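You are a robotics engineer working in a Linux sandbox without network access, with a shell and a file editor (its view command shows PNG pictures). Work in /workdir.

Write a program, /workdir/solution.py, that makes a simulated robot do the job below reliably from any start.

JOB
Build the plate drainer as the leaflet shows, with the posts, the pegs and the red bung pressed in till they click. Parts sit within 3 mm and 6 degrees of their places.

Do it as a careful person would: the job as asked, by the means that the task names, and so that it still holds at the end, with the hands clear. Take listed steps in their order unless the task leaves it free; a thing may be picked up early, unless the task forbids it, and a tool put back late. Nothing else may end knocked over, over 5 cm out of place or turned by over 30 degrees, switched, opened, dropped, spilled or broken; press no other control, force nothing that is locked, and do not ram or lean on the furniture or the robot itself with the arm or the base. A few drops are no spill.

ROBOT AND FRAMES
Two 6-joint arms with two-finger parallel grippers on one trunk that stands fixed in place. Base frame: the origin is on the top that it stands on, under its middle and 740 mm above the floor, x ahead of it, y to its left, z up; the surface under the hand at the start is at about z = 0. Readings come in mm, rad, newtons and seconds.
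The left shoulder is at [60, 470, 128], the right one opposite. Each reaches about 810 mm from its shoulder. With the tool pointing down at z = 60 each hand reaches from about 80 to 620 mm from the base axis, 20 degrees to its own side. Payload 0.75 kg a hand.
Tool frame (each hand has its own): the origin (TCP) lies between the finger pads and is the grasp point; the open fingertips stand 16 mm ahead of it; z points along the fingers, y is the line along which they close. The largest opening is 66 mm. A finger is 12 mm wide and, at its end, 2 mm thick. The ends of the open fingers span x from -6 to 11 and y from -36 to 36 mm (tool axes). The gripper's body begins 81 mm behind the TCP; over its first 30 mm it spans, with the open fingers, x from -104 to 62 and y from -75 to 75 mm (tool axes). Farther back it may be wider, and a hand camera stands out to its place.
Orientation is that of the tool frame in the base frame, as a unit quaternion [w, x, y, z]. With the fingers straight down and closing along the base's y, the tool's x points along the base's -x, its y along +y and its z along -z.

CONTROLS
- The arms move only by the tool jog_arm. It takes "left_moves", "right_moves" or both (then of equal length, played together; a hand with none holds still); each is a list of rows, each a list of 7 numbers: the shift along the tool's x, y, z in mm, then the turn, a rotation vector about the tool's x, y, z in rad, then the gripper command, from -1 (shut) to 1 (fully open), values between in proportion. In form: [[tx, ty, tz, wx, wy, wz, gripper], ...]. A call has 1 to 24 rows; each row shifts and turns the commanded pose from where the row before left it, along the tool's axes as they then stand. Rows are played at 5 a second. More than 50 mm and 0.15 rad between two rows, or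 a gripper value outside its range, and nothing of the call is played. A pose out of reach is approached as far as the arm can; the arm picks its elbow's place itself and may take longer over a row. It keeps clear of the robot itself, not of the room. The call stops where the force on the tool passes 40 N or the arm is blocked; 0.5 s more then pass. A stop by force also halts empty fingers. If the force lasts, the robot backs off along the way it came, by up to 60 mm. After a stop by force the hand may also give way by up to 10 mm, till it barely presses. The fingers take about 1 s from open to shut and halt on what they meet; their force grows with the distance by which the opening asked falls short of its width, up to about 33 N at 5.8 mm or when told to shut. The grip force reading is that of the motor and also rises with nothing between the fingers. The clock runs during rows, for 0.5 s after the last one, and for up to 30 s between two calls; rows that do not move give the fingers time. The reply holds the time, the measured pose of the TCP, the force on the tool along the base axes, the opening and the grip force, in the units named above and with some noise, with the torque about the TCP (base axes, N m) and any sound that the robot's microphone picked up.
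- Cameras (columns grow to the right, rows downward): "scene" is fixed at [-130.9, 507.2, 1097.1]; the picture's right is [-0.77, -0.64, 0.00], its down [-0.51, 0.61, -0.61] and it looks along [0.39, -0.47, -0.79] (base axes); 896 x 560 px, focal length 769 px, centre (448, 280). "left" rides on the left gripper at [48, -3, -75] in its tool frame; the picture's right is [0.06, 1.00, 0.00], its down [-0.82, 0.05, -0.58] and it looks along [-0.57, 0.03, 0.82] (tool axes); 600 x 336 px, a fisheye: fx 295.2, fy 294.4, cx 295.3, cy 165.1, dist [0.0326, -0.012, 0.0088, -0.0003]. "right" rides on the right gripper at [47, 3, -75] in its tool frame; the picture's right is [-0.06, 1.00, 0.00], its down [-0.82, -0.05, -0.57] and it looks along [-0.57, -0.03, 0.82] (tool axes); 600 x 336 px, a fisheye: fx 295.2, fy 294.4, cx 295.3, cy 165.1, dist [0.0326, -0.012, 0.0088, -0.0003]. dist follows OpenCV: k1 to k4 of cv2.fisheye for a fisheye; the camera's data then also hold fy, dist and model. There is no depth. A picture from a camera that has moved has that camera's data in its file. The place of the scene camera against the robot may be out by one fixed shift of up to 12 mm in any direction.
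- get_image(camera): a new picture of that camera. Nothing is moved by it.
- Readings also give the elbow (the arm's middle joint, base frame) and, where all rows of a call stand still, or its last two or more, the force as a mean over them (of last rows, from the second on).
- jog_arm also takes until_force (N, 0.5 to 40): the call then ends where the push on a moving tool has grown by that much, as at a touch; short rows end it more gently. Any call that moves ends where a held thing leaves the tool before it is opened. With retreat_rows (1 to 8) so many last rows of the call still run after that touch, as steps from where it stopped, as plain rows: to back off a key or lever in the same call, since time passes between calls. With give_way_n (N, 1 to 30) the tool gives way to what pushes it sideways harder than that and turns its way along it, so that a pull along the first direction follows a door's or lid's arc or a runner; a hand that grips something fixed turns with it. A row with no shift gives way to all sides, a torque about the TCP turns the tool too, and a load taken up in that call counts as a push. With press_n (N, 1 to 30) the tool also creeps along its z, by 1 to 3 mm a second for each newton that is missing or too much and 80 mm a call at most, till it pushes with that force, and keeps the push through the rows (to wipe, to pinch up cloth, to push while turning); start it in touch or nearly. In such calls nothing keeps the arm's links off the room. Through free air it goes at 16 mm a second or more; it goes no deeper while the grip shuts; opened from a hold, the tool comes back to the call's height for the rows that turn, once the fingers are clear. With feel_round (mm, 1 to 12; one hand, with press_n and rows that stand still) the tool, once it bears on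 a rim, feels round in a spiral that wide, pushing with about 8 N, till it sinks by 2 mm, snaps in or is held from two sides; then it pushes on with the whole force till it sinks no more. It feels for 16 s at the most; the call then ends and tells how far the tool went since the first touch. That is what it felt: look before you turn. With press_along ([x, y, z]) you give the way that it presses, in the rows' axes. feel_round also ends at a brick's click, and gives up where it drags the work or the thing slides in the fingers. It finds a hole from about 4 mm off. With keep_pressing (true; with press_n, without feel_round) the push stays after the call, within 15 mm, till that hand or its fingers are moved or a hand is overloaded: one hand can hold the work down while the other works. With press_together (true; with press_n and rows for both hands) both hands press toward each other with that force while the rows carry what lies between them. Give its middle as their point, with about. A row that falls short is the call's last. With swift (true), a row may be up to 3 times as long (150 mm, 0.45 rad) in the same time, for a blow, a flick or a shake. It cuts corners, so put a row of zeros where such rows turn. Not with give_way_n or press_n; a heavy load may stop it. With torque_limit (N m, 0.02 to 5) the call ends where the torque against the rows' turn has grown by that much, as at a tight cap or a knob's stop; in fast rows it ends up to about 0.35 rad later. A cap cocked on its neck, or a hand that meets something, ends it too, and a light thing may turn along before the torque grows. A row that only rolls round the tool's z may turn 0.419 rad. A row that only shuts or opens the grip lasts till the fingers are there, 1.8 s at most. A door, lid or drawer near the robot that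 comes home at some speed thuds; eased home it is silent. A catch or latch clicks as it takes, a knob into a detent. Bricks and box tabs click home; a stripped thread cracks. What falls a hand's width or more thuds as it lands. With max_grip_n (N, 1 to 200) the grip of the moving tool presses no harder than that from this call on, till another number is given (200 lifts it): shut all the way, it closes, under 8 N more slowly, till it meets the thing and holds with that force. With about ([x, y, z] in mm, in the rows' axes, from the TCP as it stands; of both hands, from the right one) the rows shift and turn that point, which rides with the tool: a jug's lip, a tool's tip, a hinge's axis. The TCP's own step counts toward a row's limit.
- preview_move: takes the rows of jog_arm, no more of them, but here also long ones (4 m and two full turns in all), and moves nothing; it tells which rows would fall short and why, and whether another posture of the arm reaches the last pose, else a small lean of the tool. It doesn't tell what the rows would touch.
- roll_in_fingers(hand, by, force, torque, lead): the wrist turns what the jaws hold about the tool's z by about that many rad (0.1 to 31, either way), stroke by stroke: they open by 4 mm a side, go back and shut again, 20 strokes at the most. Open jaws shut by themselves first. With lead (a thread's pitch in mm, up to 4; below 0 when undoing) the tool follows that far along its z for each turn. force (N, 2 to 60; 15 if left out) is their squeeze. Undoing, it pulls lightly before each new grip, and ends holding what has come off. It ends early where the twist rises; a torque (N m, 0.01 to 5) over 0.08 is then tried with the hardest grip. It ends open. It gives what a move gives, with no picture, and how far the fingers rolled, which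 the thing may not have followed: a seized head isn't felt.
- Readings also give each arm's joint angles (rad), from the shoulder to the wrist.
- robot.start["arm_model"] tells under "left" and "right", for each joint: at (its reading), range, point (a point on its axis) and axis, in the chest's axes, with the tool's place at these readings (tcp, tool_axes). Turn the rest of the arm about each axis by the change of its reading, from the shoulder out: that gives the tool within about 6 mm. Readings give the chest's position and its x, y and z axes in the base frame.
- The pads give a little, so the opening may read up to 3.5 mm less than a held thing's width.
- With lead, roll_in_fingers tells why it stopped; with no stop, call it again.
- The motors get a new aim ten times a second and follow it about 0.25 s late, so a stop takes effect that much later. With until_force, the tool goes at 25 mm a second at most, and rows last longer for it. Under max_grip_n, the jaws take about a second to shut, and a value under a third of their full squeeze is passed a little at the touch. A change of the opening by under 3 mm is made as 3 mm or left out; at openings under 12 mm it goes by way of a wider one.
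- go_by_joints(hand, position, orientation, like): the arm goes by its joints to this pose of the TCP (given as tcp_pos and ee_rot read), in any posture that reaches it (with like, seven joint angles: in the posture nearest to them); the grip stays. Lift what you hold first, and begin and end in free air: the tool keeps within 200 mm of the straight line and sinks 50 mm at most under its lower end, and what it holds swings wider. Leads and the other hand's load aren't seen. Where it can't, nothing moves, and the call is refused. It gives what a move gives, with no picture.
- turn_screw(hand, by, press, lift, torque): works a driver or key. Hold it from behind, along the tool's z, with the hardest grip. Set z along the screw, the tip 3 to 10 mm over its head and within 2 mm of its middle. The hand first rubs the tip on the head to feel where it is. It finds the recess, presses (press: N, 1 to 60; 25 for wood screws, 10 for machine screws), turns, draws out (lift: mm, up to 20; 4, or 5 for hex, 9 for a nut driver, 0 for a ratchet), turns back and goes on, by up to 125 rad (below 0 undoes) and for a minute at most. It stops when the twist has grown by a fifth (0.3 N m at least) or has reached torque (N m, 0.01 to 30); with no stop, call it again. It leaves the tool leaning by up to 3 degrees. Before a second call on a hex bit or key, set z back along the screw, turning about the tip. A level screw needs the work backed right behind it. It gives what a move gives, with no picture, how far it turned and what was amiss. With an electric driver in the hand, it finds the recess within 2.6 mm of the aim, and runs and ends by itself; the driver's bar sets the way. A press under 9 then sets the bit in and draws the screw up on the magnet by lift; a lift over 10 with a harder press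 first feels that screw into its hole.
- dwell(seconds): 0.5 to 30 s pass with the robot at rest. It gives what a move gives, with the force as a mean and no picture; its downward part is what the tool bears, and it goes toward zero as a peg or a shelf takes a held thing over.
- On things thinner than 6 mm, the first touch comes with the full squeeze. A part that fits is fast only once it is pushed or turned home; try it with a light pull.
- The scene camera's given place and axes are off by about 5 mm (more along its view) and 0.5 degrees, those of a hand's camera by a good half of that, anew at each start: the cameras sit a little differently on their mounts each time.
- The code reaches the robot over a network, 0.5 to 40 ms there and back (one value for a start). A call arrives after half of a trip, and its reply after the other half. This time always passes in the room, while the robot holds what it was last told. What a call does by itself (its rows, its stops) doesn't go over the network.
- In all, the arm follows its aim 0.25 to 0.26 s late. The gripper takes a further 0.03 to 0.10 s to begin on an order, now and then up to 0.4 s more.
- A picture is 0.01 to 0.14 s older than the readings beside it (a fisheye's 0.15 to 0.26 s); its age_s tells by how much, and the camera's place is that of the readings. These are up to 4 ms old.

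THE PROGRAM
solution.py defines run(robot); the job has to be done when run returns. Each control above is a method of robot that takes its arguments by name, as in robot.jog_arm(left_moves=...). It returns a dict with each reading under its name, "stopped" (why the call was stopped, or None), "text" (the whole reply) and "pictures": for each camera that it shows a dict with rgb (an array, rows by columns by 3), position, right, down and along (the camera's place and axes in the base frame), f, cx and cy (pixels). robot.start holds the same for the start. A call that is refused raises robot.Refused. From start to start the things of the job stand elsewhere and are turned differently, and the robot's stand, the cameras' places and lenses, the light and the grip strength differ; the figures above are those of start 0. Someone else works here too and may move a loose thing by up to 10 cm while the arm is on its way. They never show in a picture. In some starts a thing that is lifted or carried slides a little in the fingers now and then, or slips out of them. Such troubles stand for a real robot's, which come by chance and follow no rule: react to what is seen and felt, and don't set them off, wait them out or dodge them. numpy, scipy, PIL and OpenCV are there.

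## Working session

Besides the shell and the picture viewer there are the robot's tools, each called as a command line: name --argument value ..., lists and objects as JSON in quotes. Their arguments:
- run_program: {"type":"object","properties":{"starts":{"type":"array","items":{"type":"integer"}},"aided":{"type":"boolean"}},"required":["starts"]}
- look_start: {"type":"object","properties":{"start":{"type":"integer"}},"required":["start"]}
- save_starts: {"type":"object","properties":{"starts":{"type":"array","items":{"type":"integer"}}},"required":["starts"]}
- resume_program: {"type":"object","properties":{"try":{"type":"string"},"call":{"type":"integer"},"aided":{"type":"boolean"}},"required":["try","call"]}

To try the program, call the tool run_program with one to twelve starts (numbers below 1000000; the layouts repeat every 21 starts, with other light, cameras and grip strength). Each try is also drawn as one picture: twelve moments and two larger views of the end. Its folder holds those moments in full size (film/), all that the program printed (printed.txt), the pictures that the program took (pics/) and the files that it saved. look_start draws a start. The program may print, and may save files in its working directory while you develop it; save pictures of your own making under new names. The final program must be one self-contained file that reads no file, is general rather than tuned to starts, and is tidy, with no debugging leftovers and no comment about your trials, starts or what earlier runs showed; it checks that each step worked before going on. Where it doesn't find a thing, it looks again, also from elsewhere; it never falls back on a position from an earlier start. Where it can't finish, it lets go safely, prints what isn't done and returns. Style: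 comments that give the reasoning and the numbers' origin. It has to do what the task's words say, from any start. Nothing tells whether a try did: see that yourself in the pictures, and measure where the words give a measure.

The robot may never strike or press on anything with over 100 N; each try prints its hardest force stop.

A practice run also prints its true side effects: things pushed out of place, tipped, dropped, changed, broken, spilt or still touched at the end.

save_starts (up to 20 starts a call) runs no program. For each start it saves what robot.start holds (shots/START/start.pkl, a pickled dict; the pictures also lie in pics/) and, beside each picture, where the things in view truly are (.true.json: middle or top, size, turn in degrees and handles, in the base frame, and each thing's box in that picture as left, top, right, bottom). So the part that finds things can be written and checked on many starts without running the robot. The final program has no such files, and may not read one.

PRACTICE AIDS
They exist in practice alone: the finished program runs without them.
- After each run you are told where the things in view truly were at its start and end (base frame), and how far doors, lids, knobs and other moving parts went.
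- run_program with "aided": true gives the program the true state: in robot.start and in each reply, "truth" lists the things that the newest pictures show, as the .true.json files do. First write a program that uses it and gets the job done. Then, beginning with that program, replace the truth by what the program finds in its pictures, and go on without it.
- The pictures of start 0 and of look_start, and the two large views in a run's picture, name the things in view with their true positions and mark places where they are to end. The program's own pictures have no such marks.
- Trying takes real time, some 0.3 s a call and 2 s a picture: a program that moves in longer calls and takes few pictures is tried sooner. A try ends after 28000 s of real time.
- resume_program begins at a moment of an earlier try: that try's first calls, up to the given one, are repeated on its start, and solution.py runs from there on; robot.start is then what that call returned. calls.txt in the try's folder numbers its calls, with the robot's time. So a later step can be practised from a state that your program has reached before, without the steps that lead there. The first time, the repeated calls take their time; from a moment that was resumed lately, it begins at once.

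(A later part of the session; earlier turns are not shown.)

View /workdir/v/scall.png

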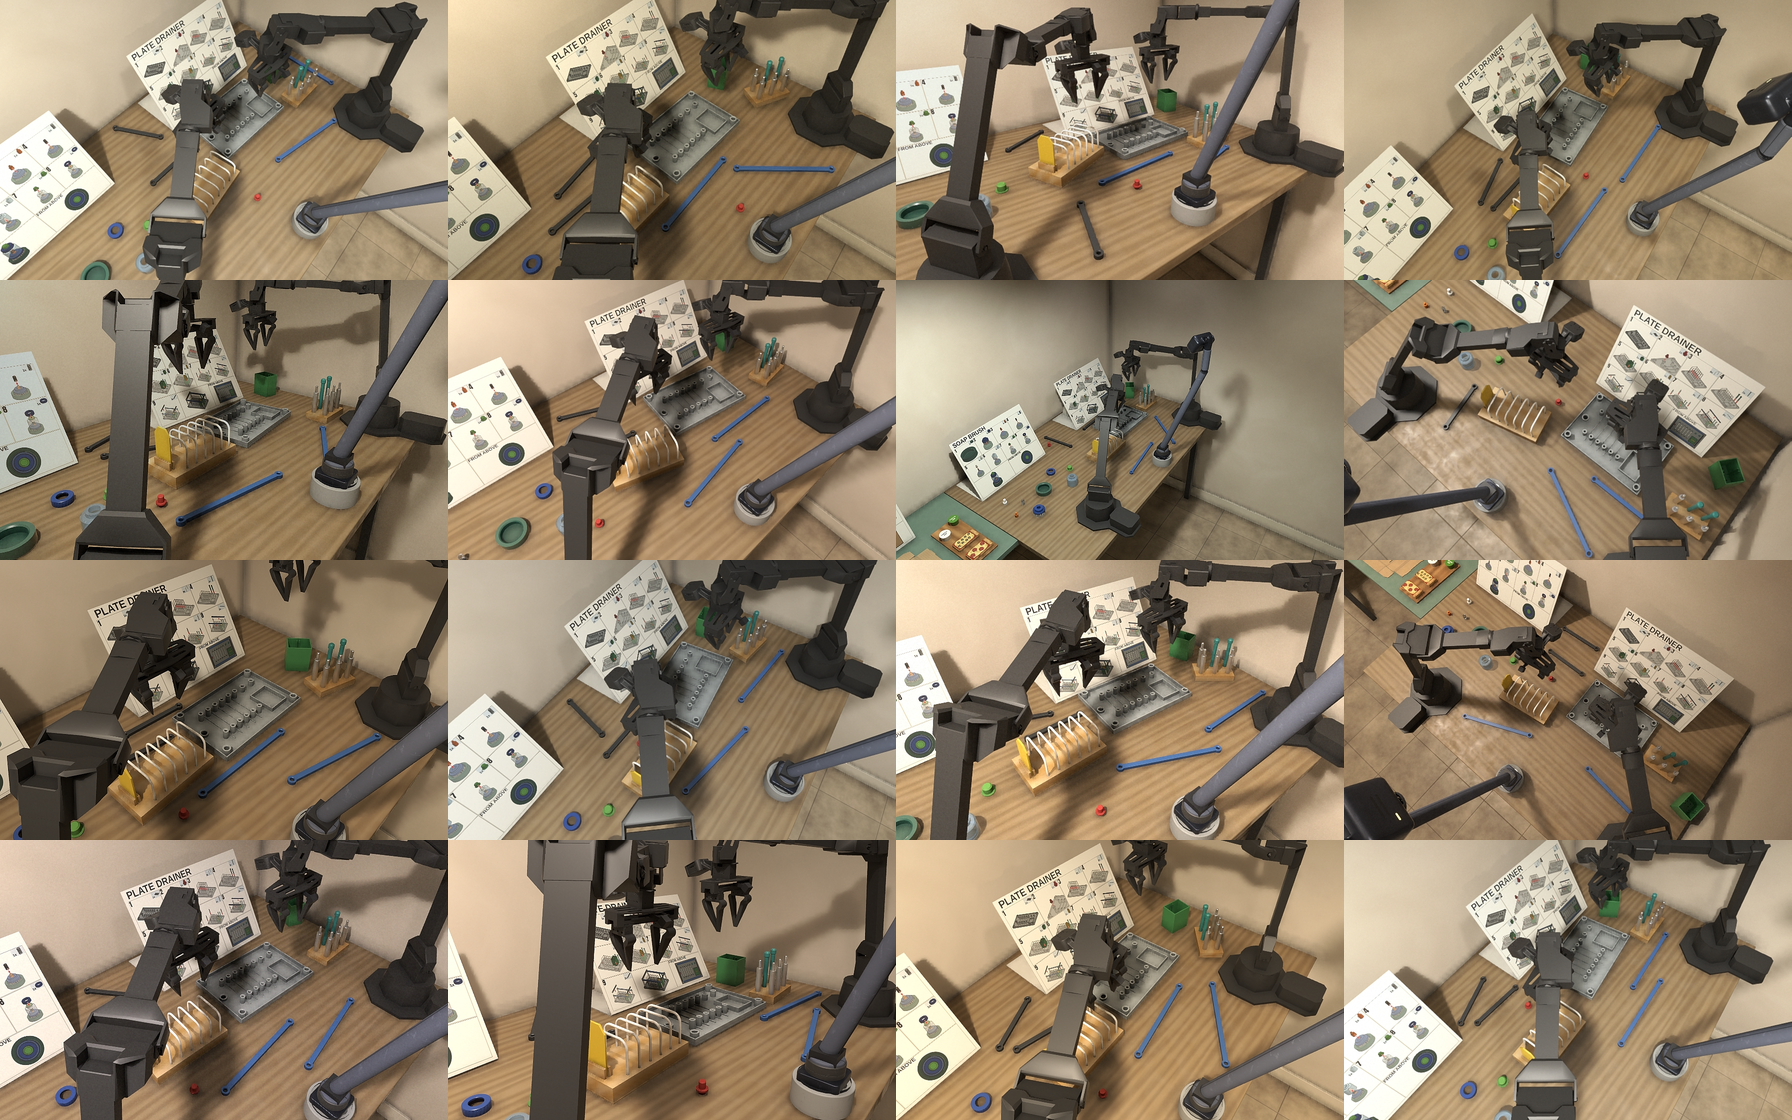

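```bash
cd /workdir; cat > geo.py <<'E'
import numpy as np, json, cv2
def cam_R(c): return np.array([c['right'],c['down'],c['along']],float).T
def rays(c,uv):
    uv=np.atleast_2d(np.array(uv,float))
    if 'dist' in c:
        K=np.array([[c['f'],0,c['cx']],[0,c['fy'],c['cy']],[0,0,1]])
        x=(uv[:,0]-c['cx'])/c['f']; y=(uv[:,1]-c['cy'])/c['fy']; td=np.hypot(x,y); th=td.copy(); k=c['dist']
        for _ in range(10): th=td/(1+k[0]*th**2+k[1]*th**4+k[2]*th**6+k[3]*th**8)
        s=np.sin(th)/np.maximum(td,1e-9)
        d=np.c_[x*s,y*s,np.cos(th)]
    else:
        d=np.c_[(uv[:,0]-c['cx'])/c['f'],(uv[:,1]-c['cy'])/c['f'],np.ones(len(uv))]
        d/=np.linalg.norm(d,axis=1)[:,None]
    return d@cam_R(c).T
def onz(c,uv,z=0):
    d=rays(c,uv); p=np.array(c['position'],float)
    return p+d*((z-p[2])/d[:,2])[:,None]
def tri(obs):
    A=np.zeros((3,3));b=np.zeros(3)
    for c,uv in obs:
        d=rays(c,uv)[0];M=np.eye(3)-np.outer(d,d);A+=M;b+=M@np.array(c['position'])
    return np.linalg.solve(A,b)
E
python3 -c "
from geo import *
c=json.load(open('shots/0/pics/000_scene.json'));r=json.load(open('shots/0/pics/000_right.json'))
print(onz(c,[(477,181),(257,258),(600,480)]))
print(onz(r,[(197,152),(405,155)]))
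p=onz(c,[(477,181)])[0]
d=rays(c,(419,42))[0]; o=np.array(c['position']); t=(p[1]+12-o[1])/d[1]; print(o+t*d)
"
```

```text
[[ 525.02003871 -362.93565935    0.        ]
 [ 710.61348701   51.04985141    0.        ]
 [  -7.60303674    6.66804694    0.        ]]
[[ 474.65327916 -358.00147251    0.        ]
 [ 495.73459196  -33.66240465    0.        ]]
[ 657.57767462 -350.93565935  270.40509563]
```

```bash
cd /workdir; cat > lib0.py <<'E'
import numpy as np, pickle
from scipy.spatial.transform import Rotation as Rot
def q2R(q): return Rot.from_quat([q[1],q[2],q[3],q[0]]).as_matrix()
def R2q(R):
    q=Rot.from_matrix(R).as_quat(); return [float(q[3]),float(q[0]),float(q[1]),float(q[2])]
def rv(v): return Rot.from_rotvec(v).as_matrix()
DOWN=np.diag([-1.,1,-1])
def ori(yaw=0,pitch=0,roll=0):
    return rv([0,0,np.radians(yaw)])@rv([0,-np.radians(pitch),0])@rv([np.radians(roll),0,0])@DOWN
class Arm:
    def __init__(s,robot,side):
        s.r=robot;s.side=side;s.g=1.0;s.take(robot.start)
    def take(s,o):
        s.o=o;s.p=np.array(o[s.side+'_tcp_pos']);s.R=q2R(o[s.side+'_ee_rot']);s.f=np.array(o[s.side+'_contact_force']);s.gap=o[s.side+'_finger_gap']
    def jog(s,rows,**k):
        o=s.r.jog_arm(**{s.side+'_moves':[[float(x) for x in r] for r in rows]},**k);s.take(o);return o
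    def rows(s,p,R,step=40,ang=0.14,g=None):
        if g is not None:s.g=g
        d=np.array(p)-s.p;w=Rot.from_matrix(s.R.T@R).as_rotvec()
        n=int(max(1,np.ceil(np.linalg.norm(d)/step),np.ceil(np.linalg.norm(w)/ang)))
        return [[*((s.R@rv(w*i/n)).T@d/n),*(w/n),s.g] for i in range(n)]
    def move(s,p,R,step=40,g=None,**k):
        rows=s.rows(p,R,step,g=g)
        for i in range(0,len(rows),24):o=s.jog(rows[i:i+24],**k)
        e=s.p-p;a=np.degrees(Rot.from_matrix(s.R@R.T).as_rotvec())
        print(s.side,'move',np.round(p),'err',e.round(1),a.round(1),'f',s.f,o['stopped'],'t',o['clock'])
        return o
    def pic(s):
        o=s.r.get_image(camera=s.side);return o['pictures'][s.side]
E
cat lib0.py > solution.py; cat >> solution.py <<'E'
def run(robot):
    import os,sys
    print(os.getcwd(),sys.version,dir(robot))
    L=Arm(robot,'left');A=Arm(robot,'right')
    o=L.move([250,300,260],ori(0))
    print(o['text'],o['pictures'].keys(),[k for k in o])
    R=ori(0,28)
    up=np.array([0.46,0,0.89]);n=np.array([-0.89,0,0.46])
    for h,ys in ((215,(-290,-190,-90)),(130,(-90,-190,-290)),(60,(-290,-190,-90))):
        for y in ys:
            c=np.array([515,y,0])+up*h+n*150
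            p=c-R@np.array([47,3,-75])
            A.move(p,R)
            A.pic()
    o=robot.get_image(camera='scene');print(o['text'],[k for k in o])
E
```

```text
(no output)
```

run_program --starts '[0]' --aided true

```text
start 0: the program ran to its end; ended at 14 s after 20 calls; force stops 0; side effects: none; picture: runs/003_start0/film.png
truly, at the start (base frame, mm): drainer base middle [411.0, -190.0, 16.0], turned -86.0 degrees; plate hoop middle [358.0, 160.0, 52.0], turned -92.0 degrees; plate hoop middle [357.0, 130.0, 52.0], turned -92.0 degrees; plate hoop middle [356.0, 100.0, 52.0], turned -92.0 degrees; plate hoop middle [355.0, 70.0, 52.0], turned -92.0 degrees; plate hoop middle [354.0, 40.0, 52.0], turned -92.0 degrees; plate hoop middle [353.0, 10.0, 52.0], turned -92.0 degrees; spoon caddy middle [456.0, -456.0, 43.0], turned -56.0 degrees; caddy divider middle [359.0, 190.0, 81.0], turned -2.0 degrees; long rail middle [153.0, -71.0, 5.0], turned 76.0 degrees; short rail middle [383.0, 251.0, 5.0], turned -6.0 degrees; long rail middle [226.0, -340.0, 5.0], turned -90.0 degrees; short rail middle [476.0, 90.0, 5.0], turned -91.0 degrees; drain bung middle [625.0, 110.0, 13.0], turned -159.0 degrees; corner post middle [279.0, -411.0, 60.0], turned -65.0 degrees; corner post middle [298.0, -452.0, 60.0], turned -65.0 degrees
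truly, at the end (base frame, mm): drainer base middle [411.0, -190.0, 16.0], turned -86.0 degrees; plate hoop middle [358.0, 160.0, 52.0], turned -92.0 degrees; plate hoop middle [357.0, 130.0, 52.0], turned -92.0 degrees; plate hoop middle [356.0, 100.0, 52.0], turned -92.0 degrees; plate hoop middle [355.0, 70.0, 52.0], turned -92.0 degrees; plate hoop middle [354.0, 40.0, 52.0], turned -92.0 degrees; plate hoop middle [353.0, 10.0, 52.0], turned -92.0 degrees; spoon caddy middle [456.0, -456.0, 43.0], turned -56.0 degrees; caddy divider middle [359.0, 190.0, 81.0], turned -2.0 degrees; long rail middle [153.0, -71.0, 5.0], turned 76.0 degrees; short rail middle [383.0, 251.0, 5.0], turned -6.0 degrees; long rail middle [226.0, -340.0, 5.0], turned -90.0 degrees; short rail middle [476.0, 90.0, 5.0], turned -91.0 degrees; drain bung middle [625.0, 110.0, 13.0], turned -159.0 degrees; corner post middle [279.0, -411.0, 60.0], turned -65.0 degrees; corner post middle [298.0, -452.0, 60.0], turned -65.0 degrees
__init__', '__init_subclass__', '__le__', '__lt__', '__module__', '__ne__', '__new__', '__reduce__', '__reduce_ex__', '__repr__', '__setattr__', '__sizeof__', '__static_attributes__', '__str__', '__subclasshook__', '__weakref__', '_answer', '_n', 'start']
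left move [250 300 260] err [ 0.5 -3.   0.3] [-0.2 -0.3  0. ] f [ 4.1 -4.6  3. ] None t 1.8
clock: 1.8
left_tcp_pos: [250.5, 297.0, 260.3]
left_ee_rot: [0.003, 0.0, 1.0, -0.002]
left_contact_force: [4.1, -4.6, 3.0]
left_ft_torque: [-0.09, -0.23, 0.03]
left_finger_gap: 66.0
left_grasp_force: 0.0
left_joint angles: [0.737, -0.335, 0.0, 1.81, 0.002, 1.66, 0.735]
left_elbow: [28.1, 499.1, 431.0]
right_tcp_pos: [296.2, -192.0, 299.8]
right_ee_rot: [-0.005, -0.003, 1.0, -0.003]
right_contact_force: [0.8, -0.2, -0.9]
right_ft_torque: [0.11, 0.01, 0.07]
right_finger_gap: 66.0
right_grasp_force: 0.2
right_joint angles: [0.866, 0.059, 0.0, 1.258, 0.003, 1.838, 0.86]
right_elbow: [110.1, -411.0, 424.1]
left joints allow a turn about the tool's z of: [3.665, -2.269]
chest position: [0.0, -0.1, 128.0]
chest axes: [[1.0, 0.0, 0.0], [0.0, 1.0, 0.0], [0.0, 0.0, 1.0]] dict_keys([]) ['stopped', 'text', 'clock', 'left_tcp_pos', 'left_ee_rot', 'left_contact_force', 'left_ft_torque', 'left_finger_gap', 'left_grasp_force', 'left_joint angles', 'left_elbow', 'right_tcp_pos', 'right_ee_rot', 'right_contact_force', 'right_ft_torque', 'right_finger_gap', 'right_grasp_force', 'right_joint angles', 'right_elbow', "left joints allow a turn about the tool's z of", 'chest position', 'chest axes', 'truth', 'pictures']
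right move [ 557. -293.  216.] err [-3.6 -1.7 -2.5] [ 0.3  0.8 -0.4] f [-9.  -3.  -3.1] None t 3.9
right move [ 557. -193.  216.] err [ 0.3  2.  -0.1] [-0.2 -0.2  0.9] f [-9.6 -7.2 -4.3] None t 5.1
right move [557. -93. 216.] err [  2.8 -13.9   0.1] [-0.1 -0.2 -0.3] f [-4.6 -3.9 -1.3] None t 6.4
right move [518. -93. 141.] err [  1.    1.1 -14.2] [-1.   1.  -0.1] f [12.3 12.7  0.1] None t 7.8
right move [ 518. -193.  141.] err [ 0.8 -0.9  2.9] [ 0.1 -0.2 -0.3] f [9.7 7.7 0.6] None t 9.0
right move [ 518. -293.  141.] err [-0.5 -0.6  0.9] [ 0.5 -0.1 -0. ] f [9.6 3.9 0.7] None t 10.2
right move [ 486. -293.   78.] err [1.2 0.1 6.3] [ 0.6 -0.5  0.1] f [4.7 3.1 0.6] None t 11.2
right move [ 486. -193.   78.] err [-2.6 -1.3  0.4] [-0.1 -0.4  0.4] f [-5.7 -6.1 -0.8] None t 12.4
right move [486. -93.  78.] err [ 0.8  1.1 -0.4] [-0.1 -0.  -0. ] f [-7.5 -9.2  0. ] None t 13.8
taken ['stopped', 'text', 'taken', 'truth', 'pictures']
```

```bash
cd /workdir; ls runs/003_start0 runs/003_start0/pics; head -c 600 runs/003_start0/printed.txt; cat runs/003_start0/calls.txt | cut -c1-200 | head; cat > mont.py <<'E'
import sys,glob
from PIL import Image
def mont(files,out,cols=3,scale=1.0,rot=False,crop=None):
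    ims=[Image.open(f).convert('RGB') for f in files]
    if crop: ims=[i.crop(crop) for i in ims]
    if rot: ims=[i.rotate(180) for i in ims]
    w,h=[int(x*scale) for x in ims[0].size]
    M=Image.new('RGB',(w*min(cols,len(ims)),h*((len(ims)+cols-1)//cols)))
    for k,i in enumerate(ims): M.paste(i.resize((w,h),Image.LANCZOS),((k%cols)*w,(k//cols)*h))
    M.save(out)
E
python3 -c "
from mont import *
f=sorted(glob.glob('runs/003_start0/pics/*right.png'));print(f)
f=f[-9:]
mont([f[i] for i in (2,1,0,3,4,5,8,7,6)],'v/a.png',rot=True)"
```

```text
runs/003_start0:
calls.txt
film
film.png
pics
printed.txt
solution.py

runs/003_start0/pics:
000_left.json
000_left.png
000_right.json
000_right.png
000_scene.json
000_scene.png
003_right.json
003_right.png
006_right.json
006_right.png
008_right.json
008_right.png
010_right.json
010_right.png
012_right.json
012_right.png
015_right.json
015_right.png
017_right.json
017_right.png
019_right.json
019_right.png
021_right.json
021_right.png
022_scene.json
022_scene.png
/workdir/runs/003_start0 3.13.15 (main, Aug  5 2026, 12:25:43) [GCC 15.3.0] ['Refused', '__class__', '__delattr__', '__dict__', '__dir__', '__doc__', '__eq__', '__firstlineno__', '__format__', '__ge__', '__getattr__', '__getattribute__', '__getstate__', '__gt__', '__hash__', '__init__', '__init_subclass__', '__le__', '__lt__', '__module__', '__ne__', '__new__', '__reduce__', '__reduce_ex__', '__repr__', '__setattr__', '__sizeof__', '__static_attributes__', '__str__', '__subclasshook__', '__weakref__', '_answer', '_n', 'start']
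left move [250 300 260] err [ 0.5 -3.   0.3] [-0.2 -0.3  0. ] f [ 41 1.8 s jog_arm
2 3.9 s jog_arm
3 4.0 s get_image
4 5.1 s jog_arm
5 5.2 s get_image
6 6.4 s jog_arm
7 6.5 s get_image
8 7.8 s jog_arm
9 7.8 s get_image
10 9.0 s jog_arm
['runs/003_start0/pics/000_right.png', 'runs/003_start0/pics/003_right.png', 'runs/003_start0/pics/006_right.png', 'runs/003_start0/pics/008_right.png', 'runs/003_start0/pics/010_right.png', 'runs/003_start0/pics/012_right.png', 'runs/003_start0/pics/015_right.png', 'runs/003_start0/pics/017_right.png', 'runs/003_start0/pics/019_right.png', 'runs/003_start0/pics/021_right.png']
```

View /workdir/v/a.png

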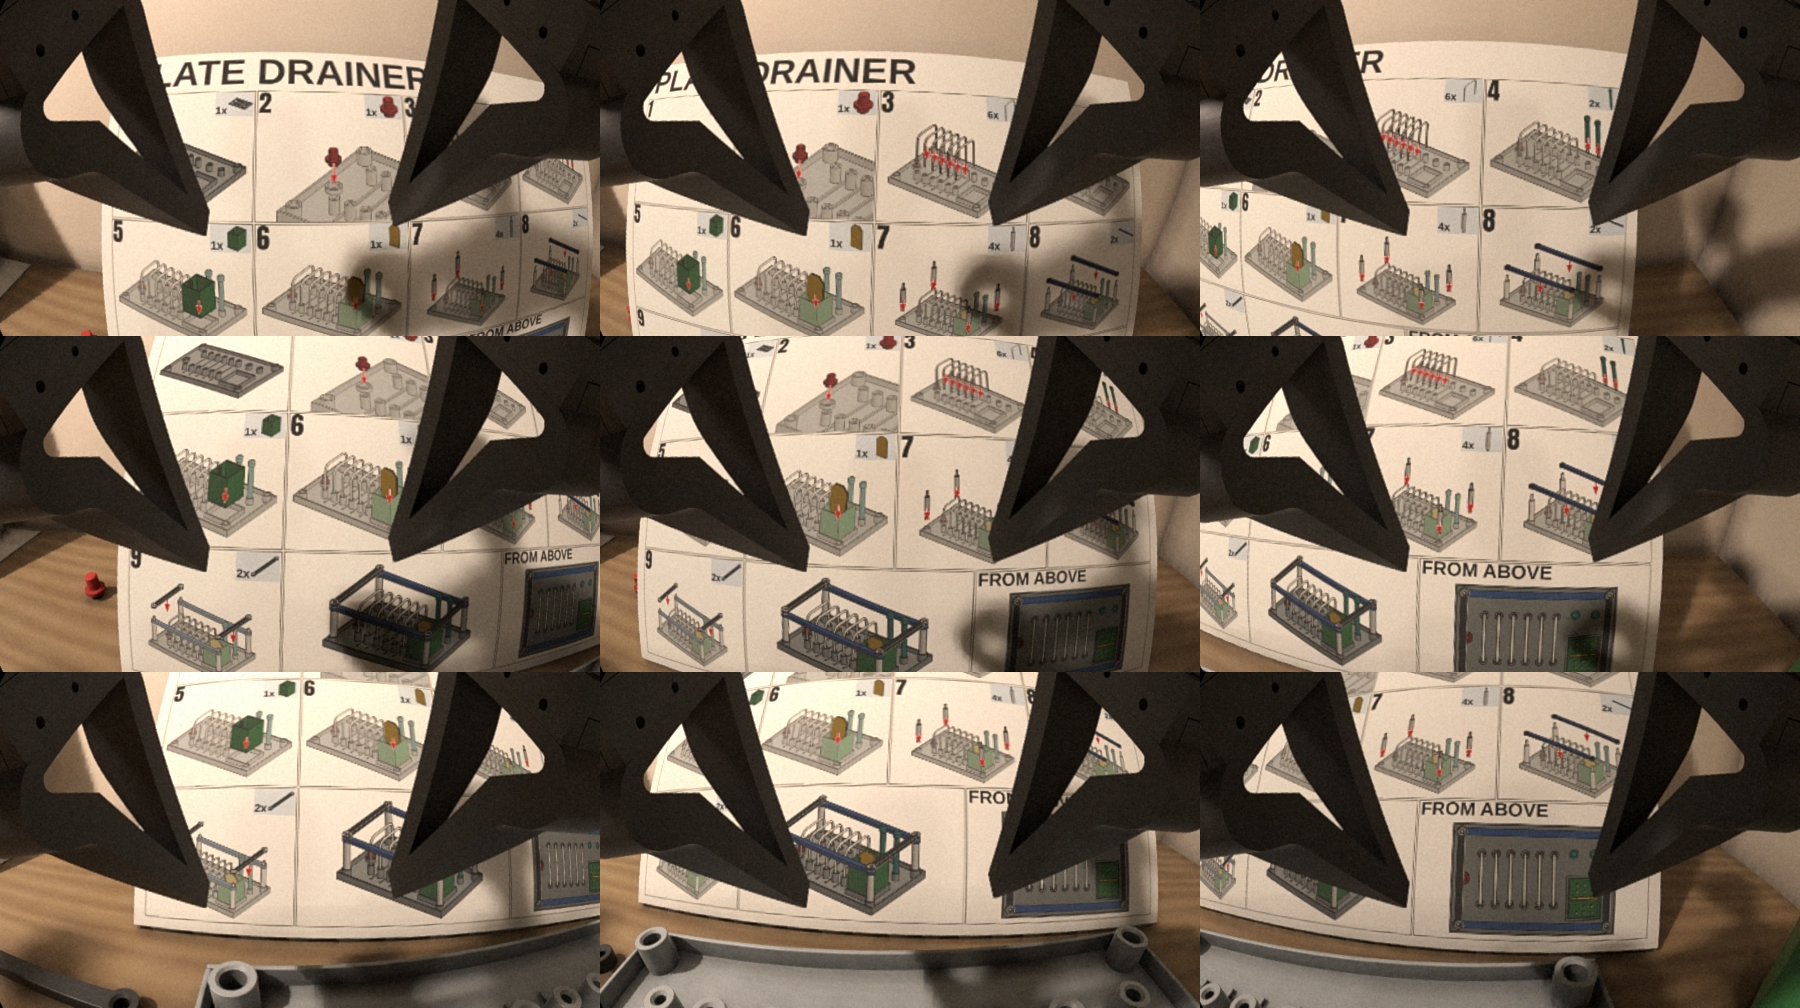

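```bash
cd /workdir; python3 -c "
from PIL import Image
P='runs/003_start0/pics/'
M=Image.new('RGB',(1600,1100))
def put(f,box,at,s):
    i=Image.open(P+f).rotate(180).crop(box); M.paste(i.resize((int(i.width*s),int(i.height*s)),Image.BICUBIC),at)
put('017_right.png',(215,125,420,275),(0,0),4)
put('019_right.png',(180,110,370,260),(830,0),4)
put('006_right.png',(170,85,400,225),(0,600),3.5)
put('012_right.png',(190,95,400,225),(830,600),3.5)
M.save('v/a.png')"
```

```text
(no output)
```

View /workdir/v/a.png

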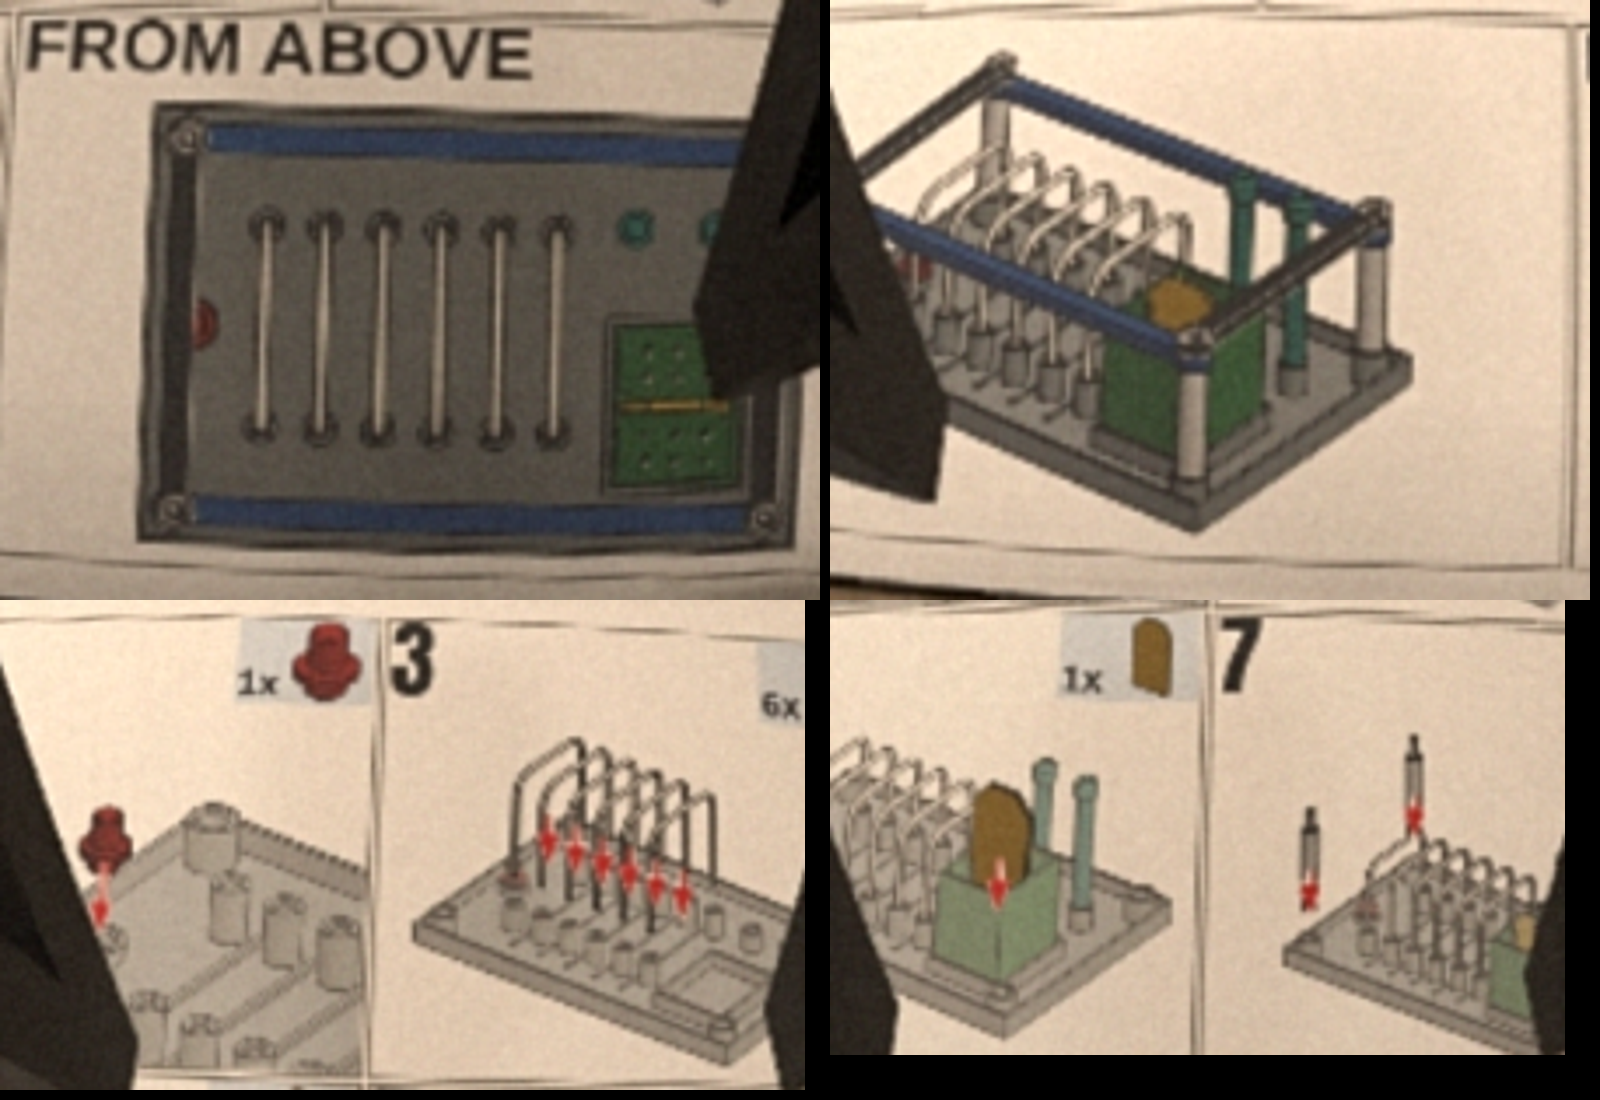

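```bash
cd /workdir; cat lib0.py > solution.py; cat >> solution.py <<'E'
def look(A,t,dist,yaw=0,pitch=0,roll=0,up=0.25):
    R=ori(yaw,pitch,roll)
    d=R@np.array([-0.57+0.82*up,0,0.82+0.57*up]);d/=np.linalg.norm(d)
    c=np.array(t)-d*dist
    p=c-R@np.array([47.5,0,-75])
    if np.linalg.norm((p-A.p)[:2])>60 and min(p[2],A.p[2])<200:
        A.move([*A.p[:2],max(200,A.p[2])],A.R); A.move([*p[:2],max(200,p[2])],R)
    A.move(p,R);A.move(p,R)
    return A.pic()
def run(robot):
    L=Arm(robot,'left');A=Arm(robot,'right')
    L.move([250,300,260],ori(0))
    for k in range(3):
        L.jog([[0,0,0,0,0,0,1]]);print(L.p)
    for k in range(8):
        L.jog([[1,0,0,0,0,0,1]]);print(L.p)
    for k in range(8):
        L.jog([[-1,0,0,0,0,0,1]]);print(L.p)
    look(A,[411,-190,16],300,0,-15)
    look(A,[411,-190,16],220,0,-15)
    look(A,[411,-270,16],150,0,-15)
    look(A,[411,-190,16],150,0,-15)
    look(A,[411,-100,16],150,0,-15)
    look(A,[411,-70,16],130,0,0)
    look(A,[360,-190,16],125,0,10)
    look(A,[456,-456,60],170,0,-20)
    look(A,[456,-456,60],160,30,0)
    look(A,[305,-425,60],200,0,-20)
    look(A,[305,-425,60],170,25,15)
    look(A,[305,-425,60],170,80,15)
    look(A,[226,-210,5],125,90,0)
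    look(A,[226,-210,5],125,0,-20)
    A.move([*A.p[:2],250],ori(0))
    A.move([300,-300,250],ori(0))
    look(L,[356,100,60],250,0,-20)
    look(L,[356,100,60],170,0,10)
    look(L,[356,160,60],190,-70,15)
    look(L,[625,110,13],125,-20,20)
    look(L,[625,110,13],125,-20,0)
    look(L,[476,10,5],125,0,0)
E
```

```text
(no output)
```

run_program --starts '[0]' --aided true

```text
start 0: the program ran to its end; ended at 92 s after 102 calls; force stops 6, the hardest at 40 N; side effects: none; picture: runs/004_start0/film.png
truly, at the start (base frame, mm): drainer base middle [411.0, -190.0, 16.0], turned -86.0 degrees; plate hoop middle [358.0, 160.0, 52.0], turned -92.0 degrees; plate hoop middle [357.0, 130.0, 52.0], turned -92.0 degrees; plate hoop middle [356.0, 100.0, 52.0], turned -92.0 degrees; plate hoop middle [355.0, 70.0, 52.0], turned -92.0 degrees; plate hoop middle [354.0, 40.0, 52.0], turned -92.0 degrees; plate hoop middle [353.0, 10.0, 52.0], turned -92.0 degrees; spoon caddy middle [456.0, -456.0, 43.0], turned -56.0 degrees; caddy divider middle [359.0, 190.0, 81.0], turned -2.0 degrees; long rail middle [153.0, -71.0, 5.0], turned 76.0 degrees; short rail middle [383.0, 251.0, 5.0], turned -6.0 degrees; long rail middle [226.0, -340.0, 5.0], turned -90.0 degrees; short rail middle [476.0, 90.0, 5.0], turned -91.0 degrees; drain bung middle [625.0, 110.0, 13.0], turned -159.0 degrees; corner post middle [279.0, -411.0, 60.0], turned -65.0 degrees; corner post middle [298.0, -452.0, 60.0], turned -65.0 degrees
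truly, at the end (base frame, mm): drainer base middle [411.0, -190.0, 16.0], turned -86.0 degrees; plate hoop middle [358.0, 160.0, 52.0], turned -92.0 degrees; plate hoop middle [357.0, 130.0, 52.0], turned -92.0 degrees; plate hoop middle [356.0, 100.0, 52.0], turned -92.0 degrees; plate hoop middle [355.0, 70.0, 52.0], turned -92.0 degrees; plate hoop middle [354.0, 40.0, 52.0], turned -92.0 degrees; plate hoop middle [353.0, 10.0, 52.0], turned -92.0 degrees; spoon caddy middle [456.0, -456.0, 43.0], turned -56.0 degrees; caddy divider middle [359.0, 190.0, 81.0], turned -2.0 degrees; long rail middle [153.0, -71.0, 5.0], turned 76.0 degrees; short rail middle [383.0, 251.0, 5.0], turned -6.0 degrees; long rail middle [226.0, -340.0, 5.0], turned -90.0 degrees; short rail middle [476.0, 90.0, 5.0], turned -91.0 degrees; drain bung middle [625.0, 110.0, 13.0], turned -159.0 degrees; corner post middle [279.0, -411.0, 60.0], turned -65.0 degrees; corner post middle [298.0, -452.0, 60.0], turned -65.0 degrees
ow the measured one t 71.0
left move [372. 100. 223.] err [ 11.7 -10.9 -12.2] [-2.3 -2.   0.9] f [ -0.9  -3.3 -14.9] None t 71.9
left move [329. 100. 140.] err [-16.2  17.3  12.9] [ 3.9  3.6 -1.6] f [  6.6 -10.4   0.6] None t 73.3
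left move [329. 100. 140.] err [-2.5  3.6  8.1] [-0.7 -0.6 -0.3] f [-1.9  0.6  2.2] None t 74.1
left move [326. 104. 200.] err [  1.    0.9 -15.6] [1.2 0.5 0.3] f [-0.3  1.8 -4.9] None t 75.1
left move [340. 203. 200.] err [ 1.4 -1.6  6.3] [-0.8 -0.7  0.4] f [ 7.4 -6.6  1.2] None t 77.4
left move [340. 203. 154.] err [-1.9  0.9  8.7] [-0.8 -0.6 -0.3] f [ 0.4 -0.2  3.5] None t 78.4
left move [340. 203. 154.] err [-0.4  0.6 -0.5] [-0.   0.2 -0.1] f [0.5 0.1 4.3] None t 79.1
left move [340. 204. 200.] err [ -0.6   0.7 -14.1] [1.2 1.3 0. ] f [ 1.  -0.4 -5. ] None t 80.1
left move [614. 114. 200.] err [-50.   14.9  12.5] [-0.   0.  -9.3] f [-4.5  4.6 -0.9] None t 82.2
left move [614. 114.  53.] err [-1.8 -0.8 -0.9] [ 0.2  0.2 -0.2] f [-14.8   9.   -0.4] None t 84.0
left move [614. 114.  53.] err [ 0.1  0.4 -0.8] [0.  0.1 0.1] f [-15.1   9.7  -1.5] None t 84.8
left move [628. 109.  55.] err [-12.9   4.6  10.4] [ -7.3 -19.4   0.1] f [-22.   15.4   1.1] None t 85.6
left move [628. 109.  55.] err [-15.1   7.   -0.3] [ -6.5 -18.1   0. ] f [ 16.9 -11.2  -1.8] stopped in row 2 (left hand): the force on the tool passed its limit at 40 N (the readings are from after the stop); the commanded pose is now the measured one t 86.5
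left move [613. 116. 200.] err [ -12.1    8.  -149.2] [2.4 3.7 0.2] f [ 15.1 -10.5  -1.6] stopped in row 2 (left hand): the force on the tool passed its limit at 40 N (the readings are from after the stop); the commanded pose is now the measured one t 88.3
left move [479.  10. 200.] err [ 104.8  114.3 -139.1] [ -0.1 -12.  -18.7] f [-13.8   9.   -2.7] stopped in row 2 (left hand): the force on the tool passed its limit at 40 N (the readings are from after the stop); the commanded pose is now the measured one t 89.7
left move [479.  10.  47.] err [ 83.3 103.9   1.5] [  0.8  -8.2 -15.3] f [ 15.5 -10.8  -0.7] stopped in row 2 (left hand): the force on the tool passed its limit at 40 N (the readings are from after the stop); the commanded pose is now the measured one t 90.7
left move [479.  10.  47.] err [ 75.5 105.7  19.6] [  1.3  -7.2 -14.1] f [-7.9  5.7  1.2] stopped in row 2 (left hand): the force on the tool passed its limit at 40 N (the readings are from after the stop); the commanded pose is now the measured one t 92.0
```

```bash
cd /workdir; cut -c1-130 runs/004_start0/printed.txt | head -75; python3 -c "
from mont import *
f=sorted(glob.glob('runs/004_start0/pics/*[tt].png'))[2:];print(len(f))
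mont(f[:6],'v/a.png',rot=True,cols=2,scale=1.5)
mont(f[6:12],'v/b.png',rot=True,cols=2,scale=1.5)
mont(f[12:18],'v/c.png',rot=True,cols=2,scale=1.5)"
```

```text
left move [250 300 260] err [ 0.5 -3.   0.3] [-0.2 -0.3  0. ] f [ 4.1 -4.6  3. ] None t 1.8
[250.2 297.7 259.4]
[250.1 297.8 259.3]
[250.  297.8 259.2]
[249.6 298.1 259.7]
[249.1 298.4 260.2]
[248.2 299.  260. ]
[247.3 299.  260.1]
[246.3 299.1 260.4]
[245.6 299.1 260.4]
[244.9 298.9 260.5]
[244.2 298.8 261.1]
[244.1 298.9 261. ]
[244. 299. 261.]
[244.2 299.4 260.6]
[244.4 299.6 260.6]
[244.6 299.9 260.6]
[245.2 300.8 260.7]
[246.2 301.5 260.7]
[246.3 301.4 260.8]
right move [ 407. -190.  230.] err [ 0.4 -0.8  0.8] [-0.1  0.1 -0.2] f [-10.1  -6.9  -5.9] None t 17.4
right move [ 407. -190.  230.] err [ 0.6 -0.4  1.1] [-0.1  0.1 -0.2] f [-9.4 -8.1 -5.7] None t 18.1
right move [ 415. -190.  150.] err [-0.9  3.3  4. ] [ 0.6 -0.3  0.5] f [0.6 1.  3.8] None t 19.3
right move [ 415. -190.  150.] err [ 0.4  0.6 -1. ] [ 0.2 -0.1  0.3] f [1.1 1.  3. ] None t 20.2
right move [ 416. -189.  200.] err [-1.2 -1.8 -6.3] [-0.5  0.4 -0.3] f [-9.  -6.5 -5. ] None t 21.2
right move [ 422. -270.  200.] err [ 3.6  0.1 -4.7] [-0.1  0.9 -0.5] f [11.9  5.1  2.4] None t 22.1
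right move [ 422. -270.   81.] err [ 0.9  1.1 11. ] [ 0.5 -1.  -0.1] f [0.7 0.5 2.6] None t 23.3
right move [ 422. -270.   81.] err [-1.2  0.8 -0.5] [ 0.  -0.2  0.2] f [ 0.6 -0.2  3.2] None t 24.0
right move [ 421. -269.  200.] err [  0.4  -1.4 -14.1] [-0.9  1.5  0.2] f [ 0.9  0.5 -3.9] None t 25.2
right move [ 422. -190.  200.] err [-1.7 -0.7 11.4] [ 0.5 -1.1 -0.1] f [-10.2  -7.   -4.8] None t 26.4
right move [ 422. -190.   81.] err [1.7 2.8 4.5] [ 0.5 -0.6  0.1] f [0.7 1.  2.7] None t 27.7
right move [ 422. -190.   81.] err [ 0.8  1.  -1. ] [0.1 0.1 0.1] f [-0.3  0.6  2.7] None t 28.5
right move [ 423. -189.  200.] err [  0.6  -1.1 -11.5] [-1.1  1.4  0.2] f [-1.9 -1.1 -3.8] None t 29.9
right move [ 422. -100.  200.] err [ -0.1 -17.3   5.9] [ 0.4 -0.9 -0.2] f [-7.1 -6.  -2.8] None t 31.0
right move [ 422. -100.   81.] err [0.4 0.2 4.4] [ 0.2  0.2 -0.3] f [1.5 1.1 3. ] None t 32.4
right move [ 422. -100.   81.] err [ 0.2  0.5 -0.5] [ 0.2 -0.1 -0.5] f [2.1 1.6 3.6] None t 33.1
right move [412. -70.  63.] err [ -4.3  -0.2 -15.2] [-1.3  1.5  0.9] f [10.3 12.6 -0.8] None t 34.1
right move [412. -70.  63.] err [-0.5 -0.6 -1.3] [-0.3 -0.2  0.2] f [ 8.2  9.8 -1.9] None t 34.9
right move [412. -71. 200.] err [-0.5 -3.3 13. ] [ 1.3 -0.9 -0.5] f [-10.6 -11.5  -5.5] None t 36.3
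right move [ 356. -190.  200.] err [-0.1  3.3 -4.4] [-0.5  0.4  0.2] f [5.8 7.1 2. ] None t 37.6
right move [ 356. -190.   58.] err [ 0.8 -0.4  8.8] [ 0.6 -0.8 -0.1] f [0.6 2.  3.8] None t 39.0
right move [ 356. -190.   58.] err [ 0.4 -0.4 -0.6] [ 0.3 -0.6  0. ] f [0.2 1.  3. ] None t 39.8
right move [ 356. -190.  200.] err [  0.7  -0.8 -13.8] [-1.1  1.2 -0.2] f [ 0.   1.4 -3.8] None t 41.1
right move [ 473. -456.  200.] err [-0.3 -0.2  5.7] [ 1.6 -0.3 -0.4] f [-10.5  -0.2  -3.2] None t 43.3
right move [ 473. -456.  143.] err [2.1 0.7 5.4] [ 0.2 -0.3  0.2] f [ 2.  -0.2  3.3] None t 44.2
right move [ 473. -456.  143.] err [ 0.2 -0.1 -2.3] [0.  0.1 0.2] f [3.5 0.3 3.1] None t 45.0
right move [ 448. -461.  135.] err [-0.8  1.  -7.5] [-0.6  1.   0. ] f [9.4 0.1 0.3] None t 46.6
right move [ 448. -461.  135.] err [-0.8 -0.9 -2.3] [0.1 0.1 0. ] f [ 7.4  0.7 -1.9] None t 47.4
right move [ 447. -462.  200.] err [-1.6 -0.3 -2. ] [-0.1  0.2  0. ] f [ 1.2 -0.2 -3.8] None t 48.3
right move [ 321. -425.  200.] err [ 4.6 -1.   4.2] [ 0.2 -1.2 -0. ] f [8.1 0.5 1.2] None t 49.9
right move [ 321. -425.  173.] err [-3.5 -0.3  4.7] [ 0.1 -0.5 -0.2] f [1.9 0.3 3.1] None t 50.6
right move [ 321. -425.  173.] err [-2.3  0.3 -1. ] [0.  0.4 0. ] f [-5.  -0.1  0.2] None t 51.4
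right move [ 274. -439.  138.] err [2.7 0.3 0.1] [-0.4  0.5  0.4] f [4.6 1.  2.4] None t 53.2
right move [ 274. -439.  138.] err [-0.2  0.3 -0.4] [ 0.2 -0.4 -0.1] f [4.6 0.9 2.4] None t 53.9
right move [ 299. -459.  138.] err [-2.7  1.9 -2.4] [ 0.2 -0.1 -0.2] f [-5.5  0.7 -2.8] None t 55.9
right move [ 299. -459.  138.] err [-0.7 -0.4  0.3] [ 0.2 -0.1 -0.2] f [-4.8  0.7 -3.2] None t 56.7
right move [ 298. -459.  200.] err [ 2.1 -0.5 -4.8] [0.4 0.8 0.3] f [ 0.5 -0.8 -4. ] None t 57.7
right move [ 226. -207.  200.] err [ 0.8 -3.7 -0.3] [-1.2 -0.7  0.2] f [-2.6 -5.  -3.5] None t 59.6
right move [ 226. -207.   47.] err [2.3 4.4 4.7] [ 0.2 -0.5 -0.2] f [0.9 0.5 3.6] None t 61.0
right move [ 226. -207.   47.] err [-0.1  0.7 -0.7] [ 0.2 -0.   0. ] f [0.7 2.  4. ] None t 61.7
right move [ 243. -210.   43.] err [-2.8 -2.9 -3. ] [-0.   0.4  0.5] f [-5.2 -4.8 -0.3] None t 64.7
right move [ 243. -210.   43.] err [-0.4  0.  -0.2] [-0.1  0.3 -0.3] f [-3.9 -4.  -0.5] None t 65.5
right move [ 243. -210.  250.] err [ 1.   1.9 -7.6] [-0.8  0.3 -0.3] f [ 1.2  0.5 -4.1] None t 67.3
right move [ 300 -300  250] err [2.9 1.7 5.5] [ 0.3 -0.2  0. ] f [5.7 3.9 2.2] None t 68.4
left move [372. 100. 223.] err [ 19.  -20.6  -0.9] [-6.  -4.8  2.4] f [-15.4  13.  -10.5] stopped in row 7 (left hand): the force 
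left move [372. 100. 223.] err [ 11.7 -10.9 -12.2] [-2.3 -2.   0.9] f [ -0.9  -3.3 -14.9] None t 71.9
left move [329. 100. 140.] err [-16.2  17.3  12.9] [ 3.9  3.6 -1.6] f [  6.6 -10.4   0.6] None t 73.3
left move [329. 100. 140.] err [-2.5  3.6  8.1] [-0.7 -0.6 -0.3] f [-1.9  0.6  2.2] None t 74.1
left move [326. 104. 200.] err [  1.    0.9 -15.6] [1.2 0.5 0.3] f [-0.3  1.8 -4.9] None t 75.1
left move [340. 203. 200.] err [ 1.4 -1.6  6.3] [-0.8 -0.7  0.4] f [ 7.4 -6.6  1.2] None t 77.4
left move [340. 203. 154.] err [-1.9  0.9  8.7] [-0.8 -0.6 -0.3] f [ 0.4 -0.2  3.5] None t 78.4
left move [340. 203. 154.] err [-0.4  0.6 -0.5] [-0.   0.2 -0.1] f [0.5 0.1 4.3] None t 79.1
left move [340. 204. 200.] err [ -0.6   0.7 -14.1] [1.2 1.3 0. ] f [ 1.  -0.4 -5. ] None t 80.1
left move [614. 114. 200.] err [-50.   14.9  12.5] [-0.   0.  -9.3] f [-4.5  4.6 -0.9] None t 82.2
left move [614. 114.  53.] err [-1.8 -0.8 -0.9] [ 0.2  0.2 -0.2] f [-14.8   9.   -0.4] None t 84.0
20
```

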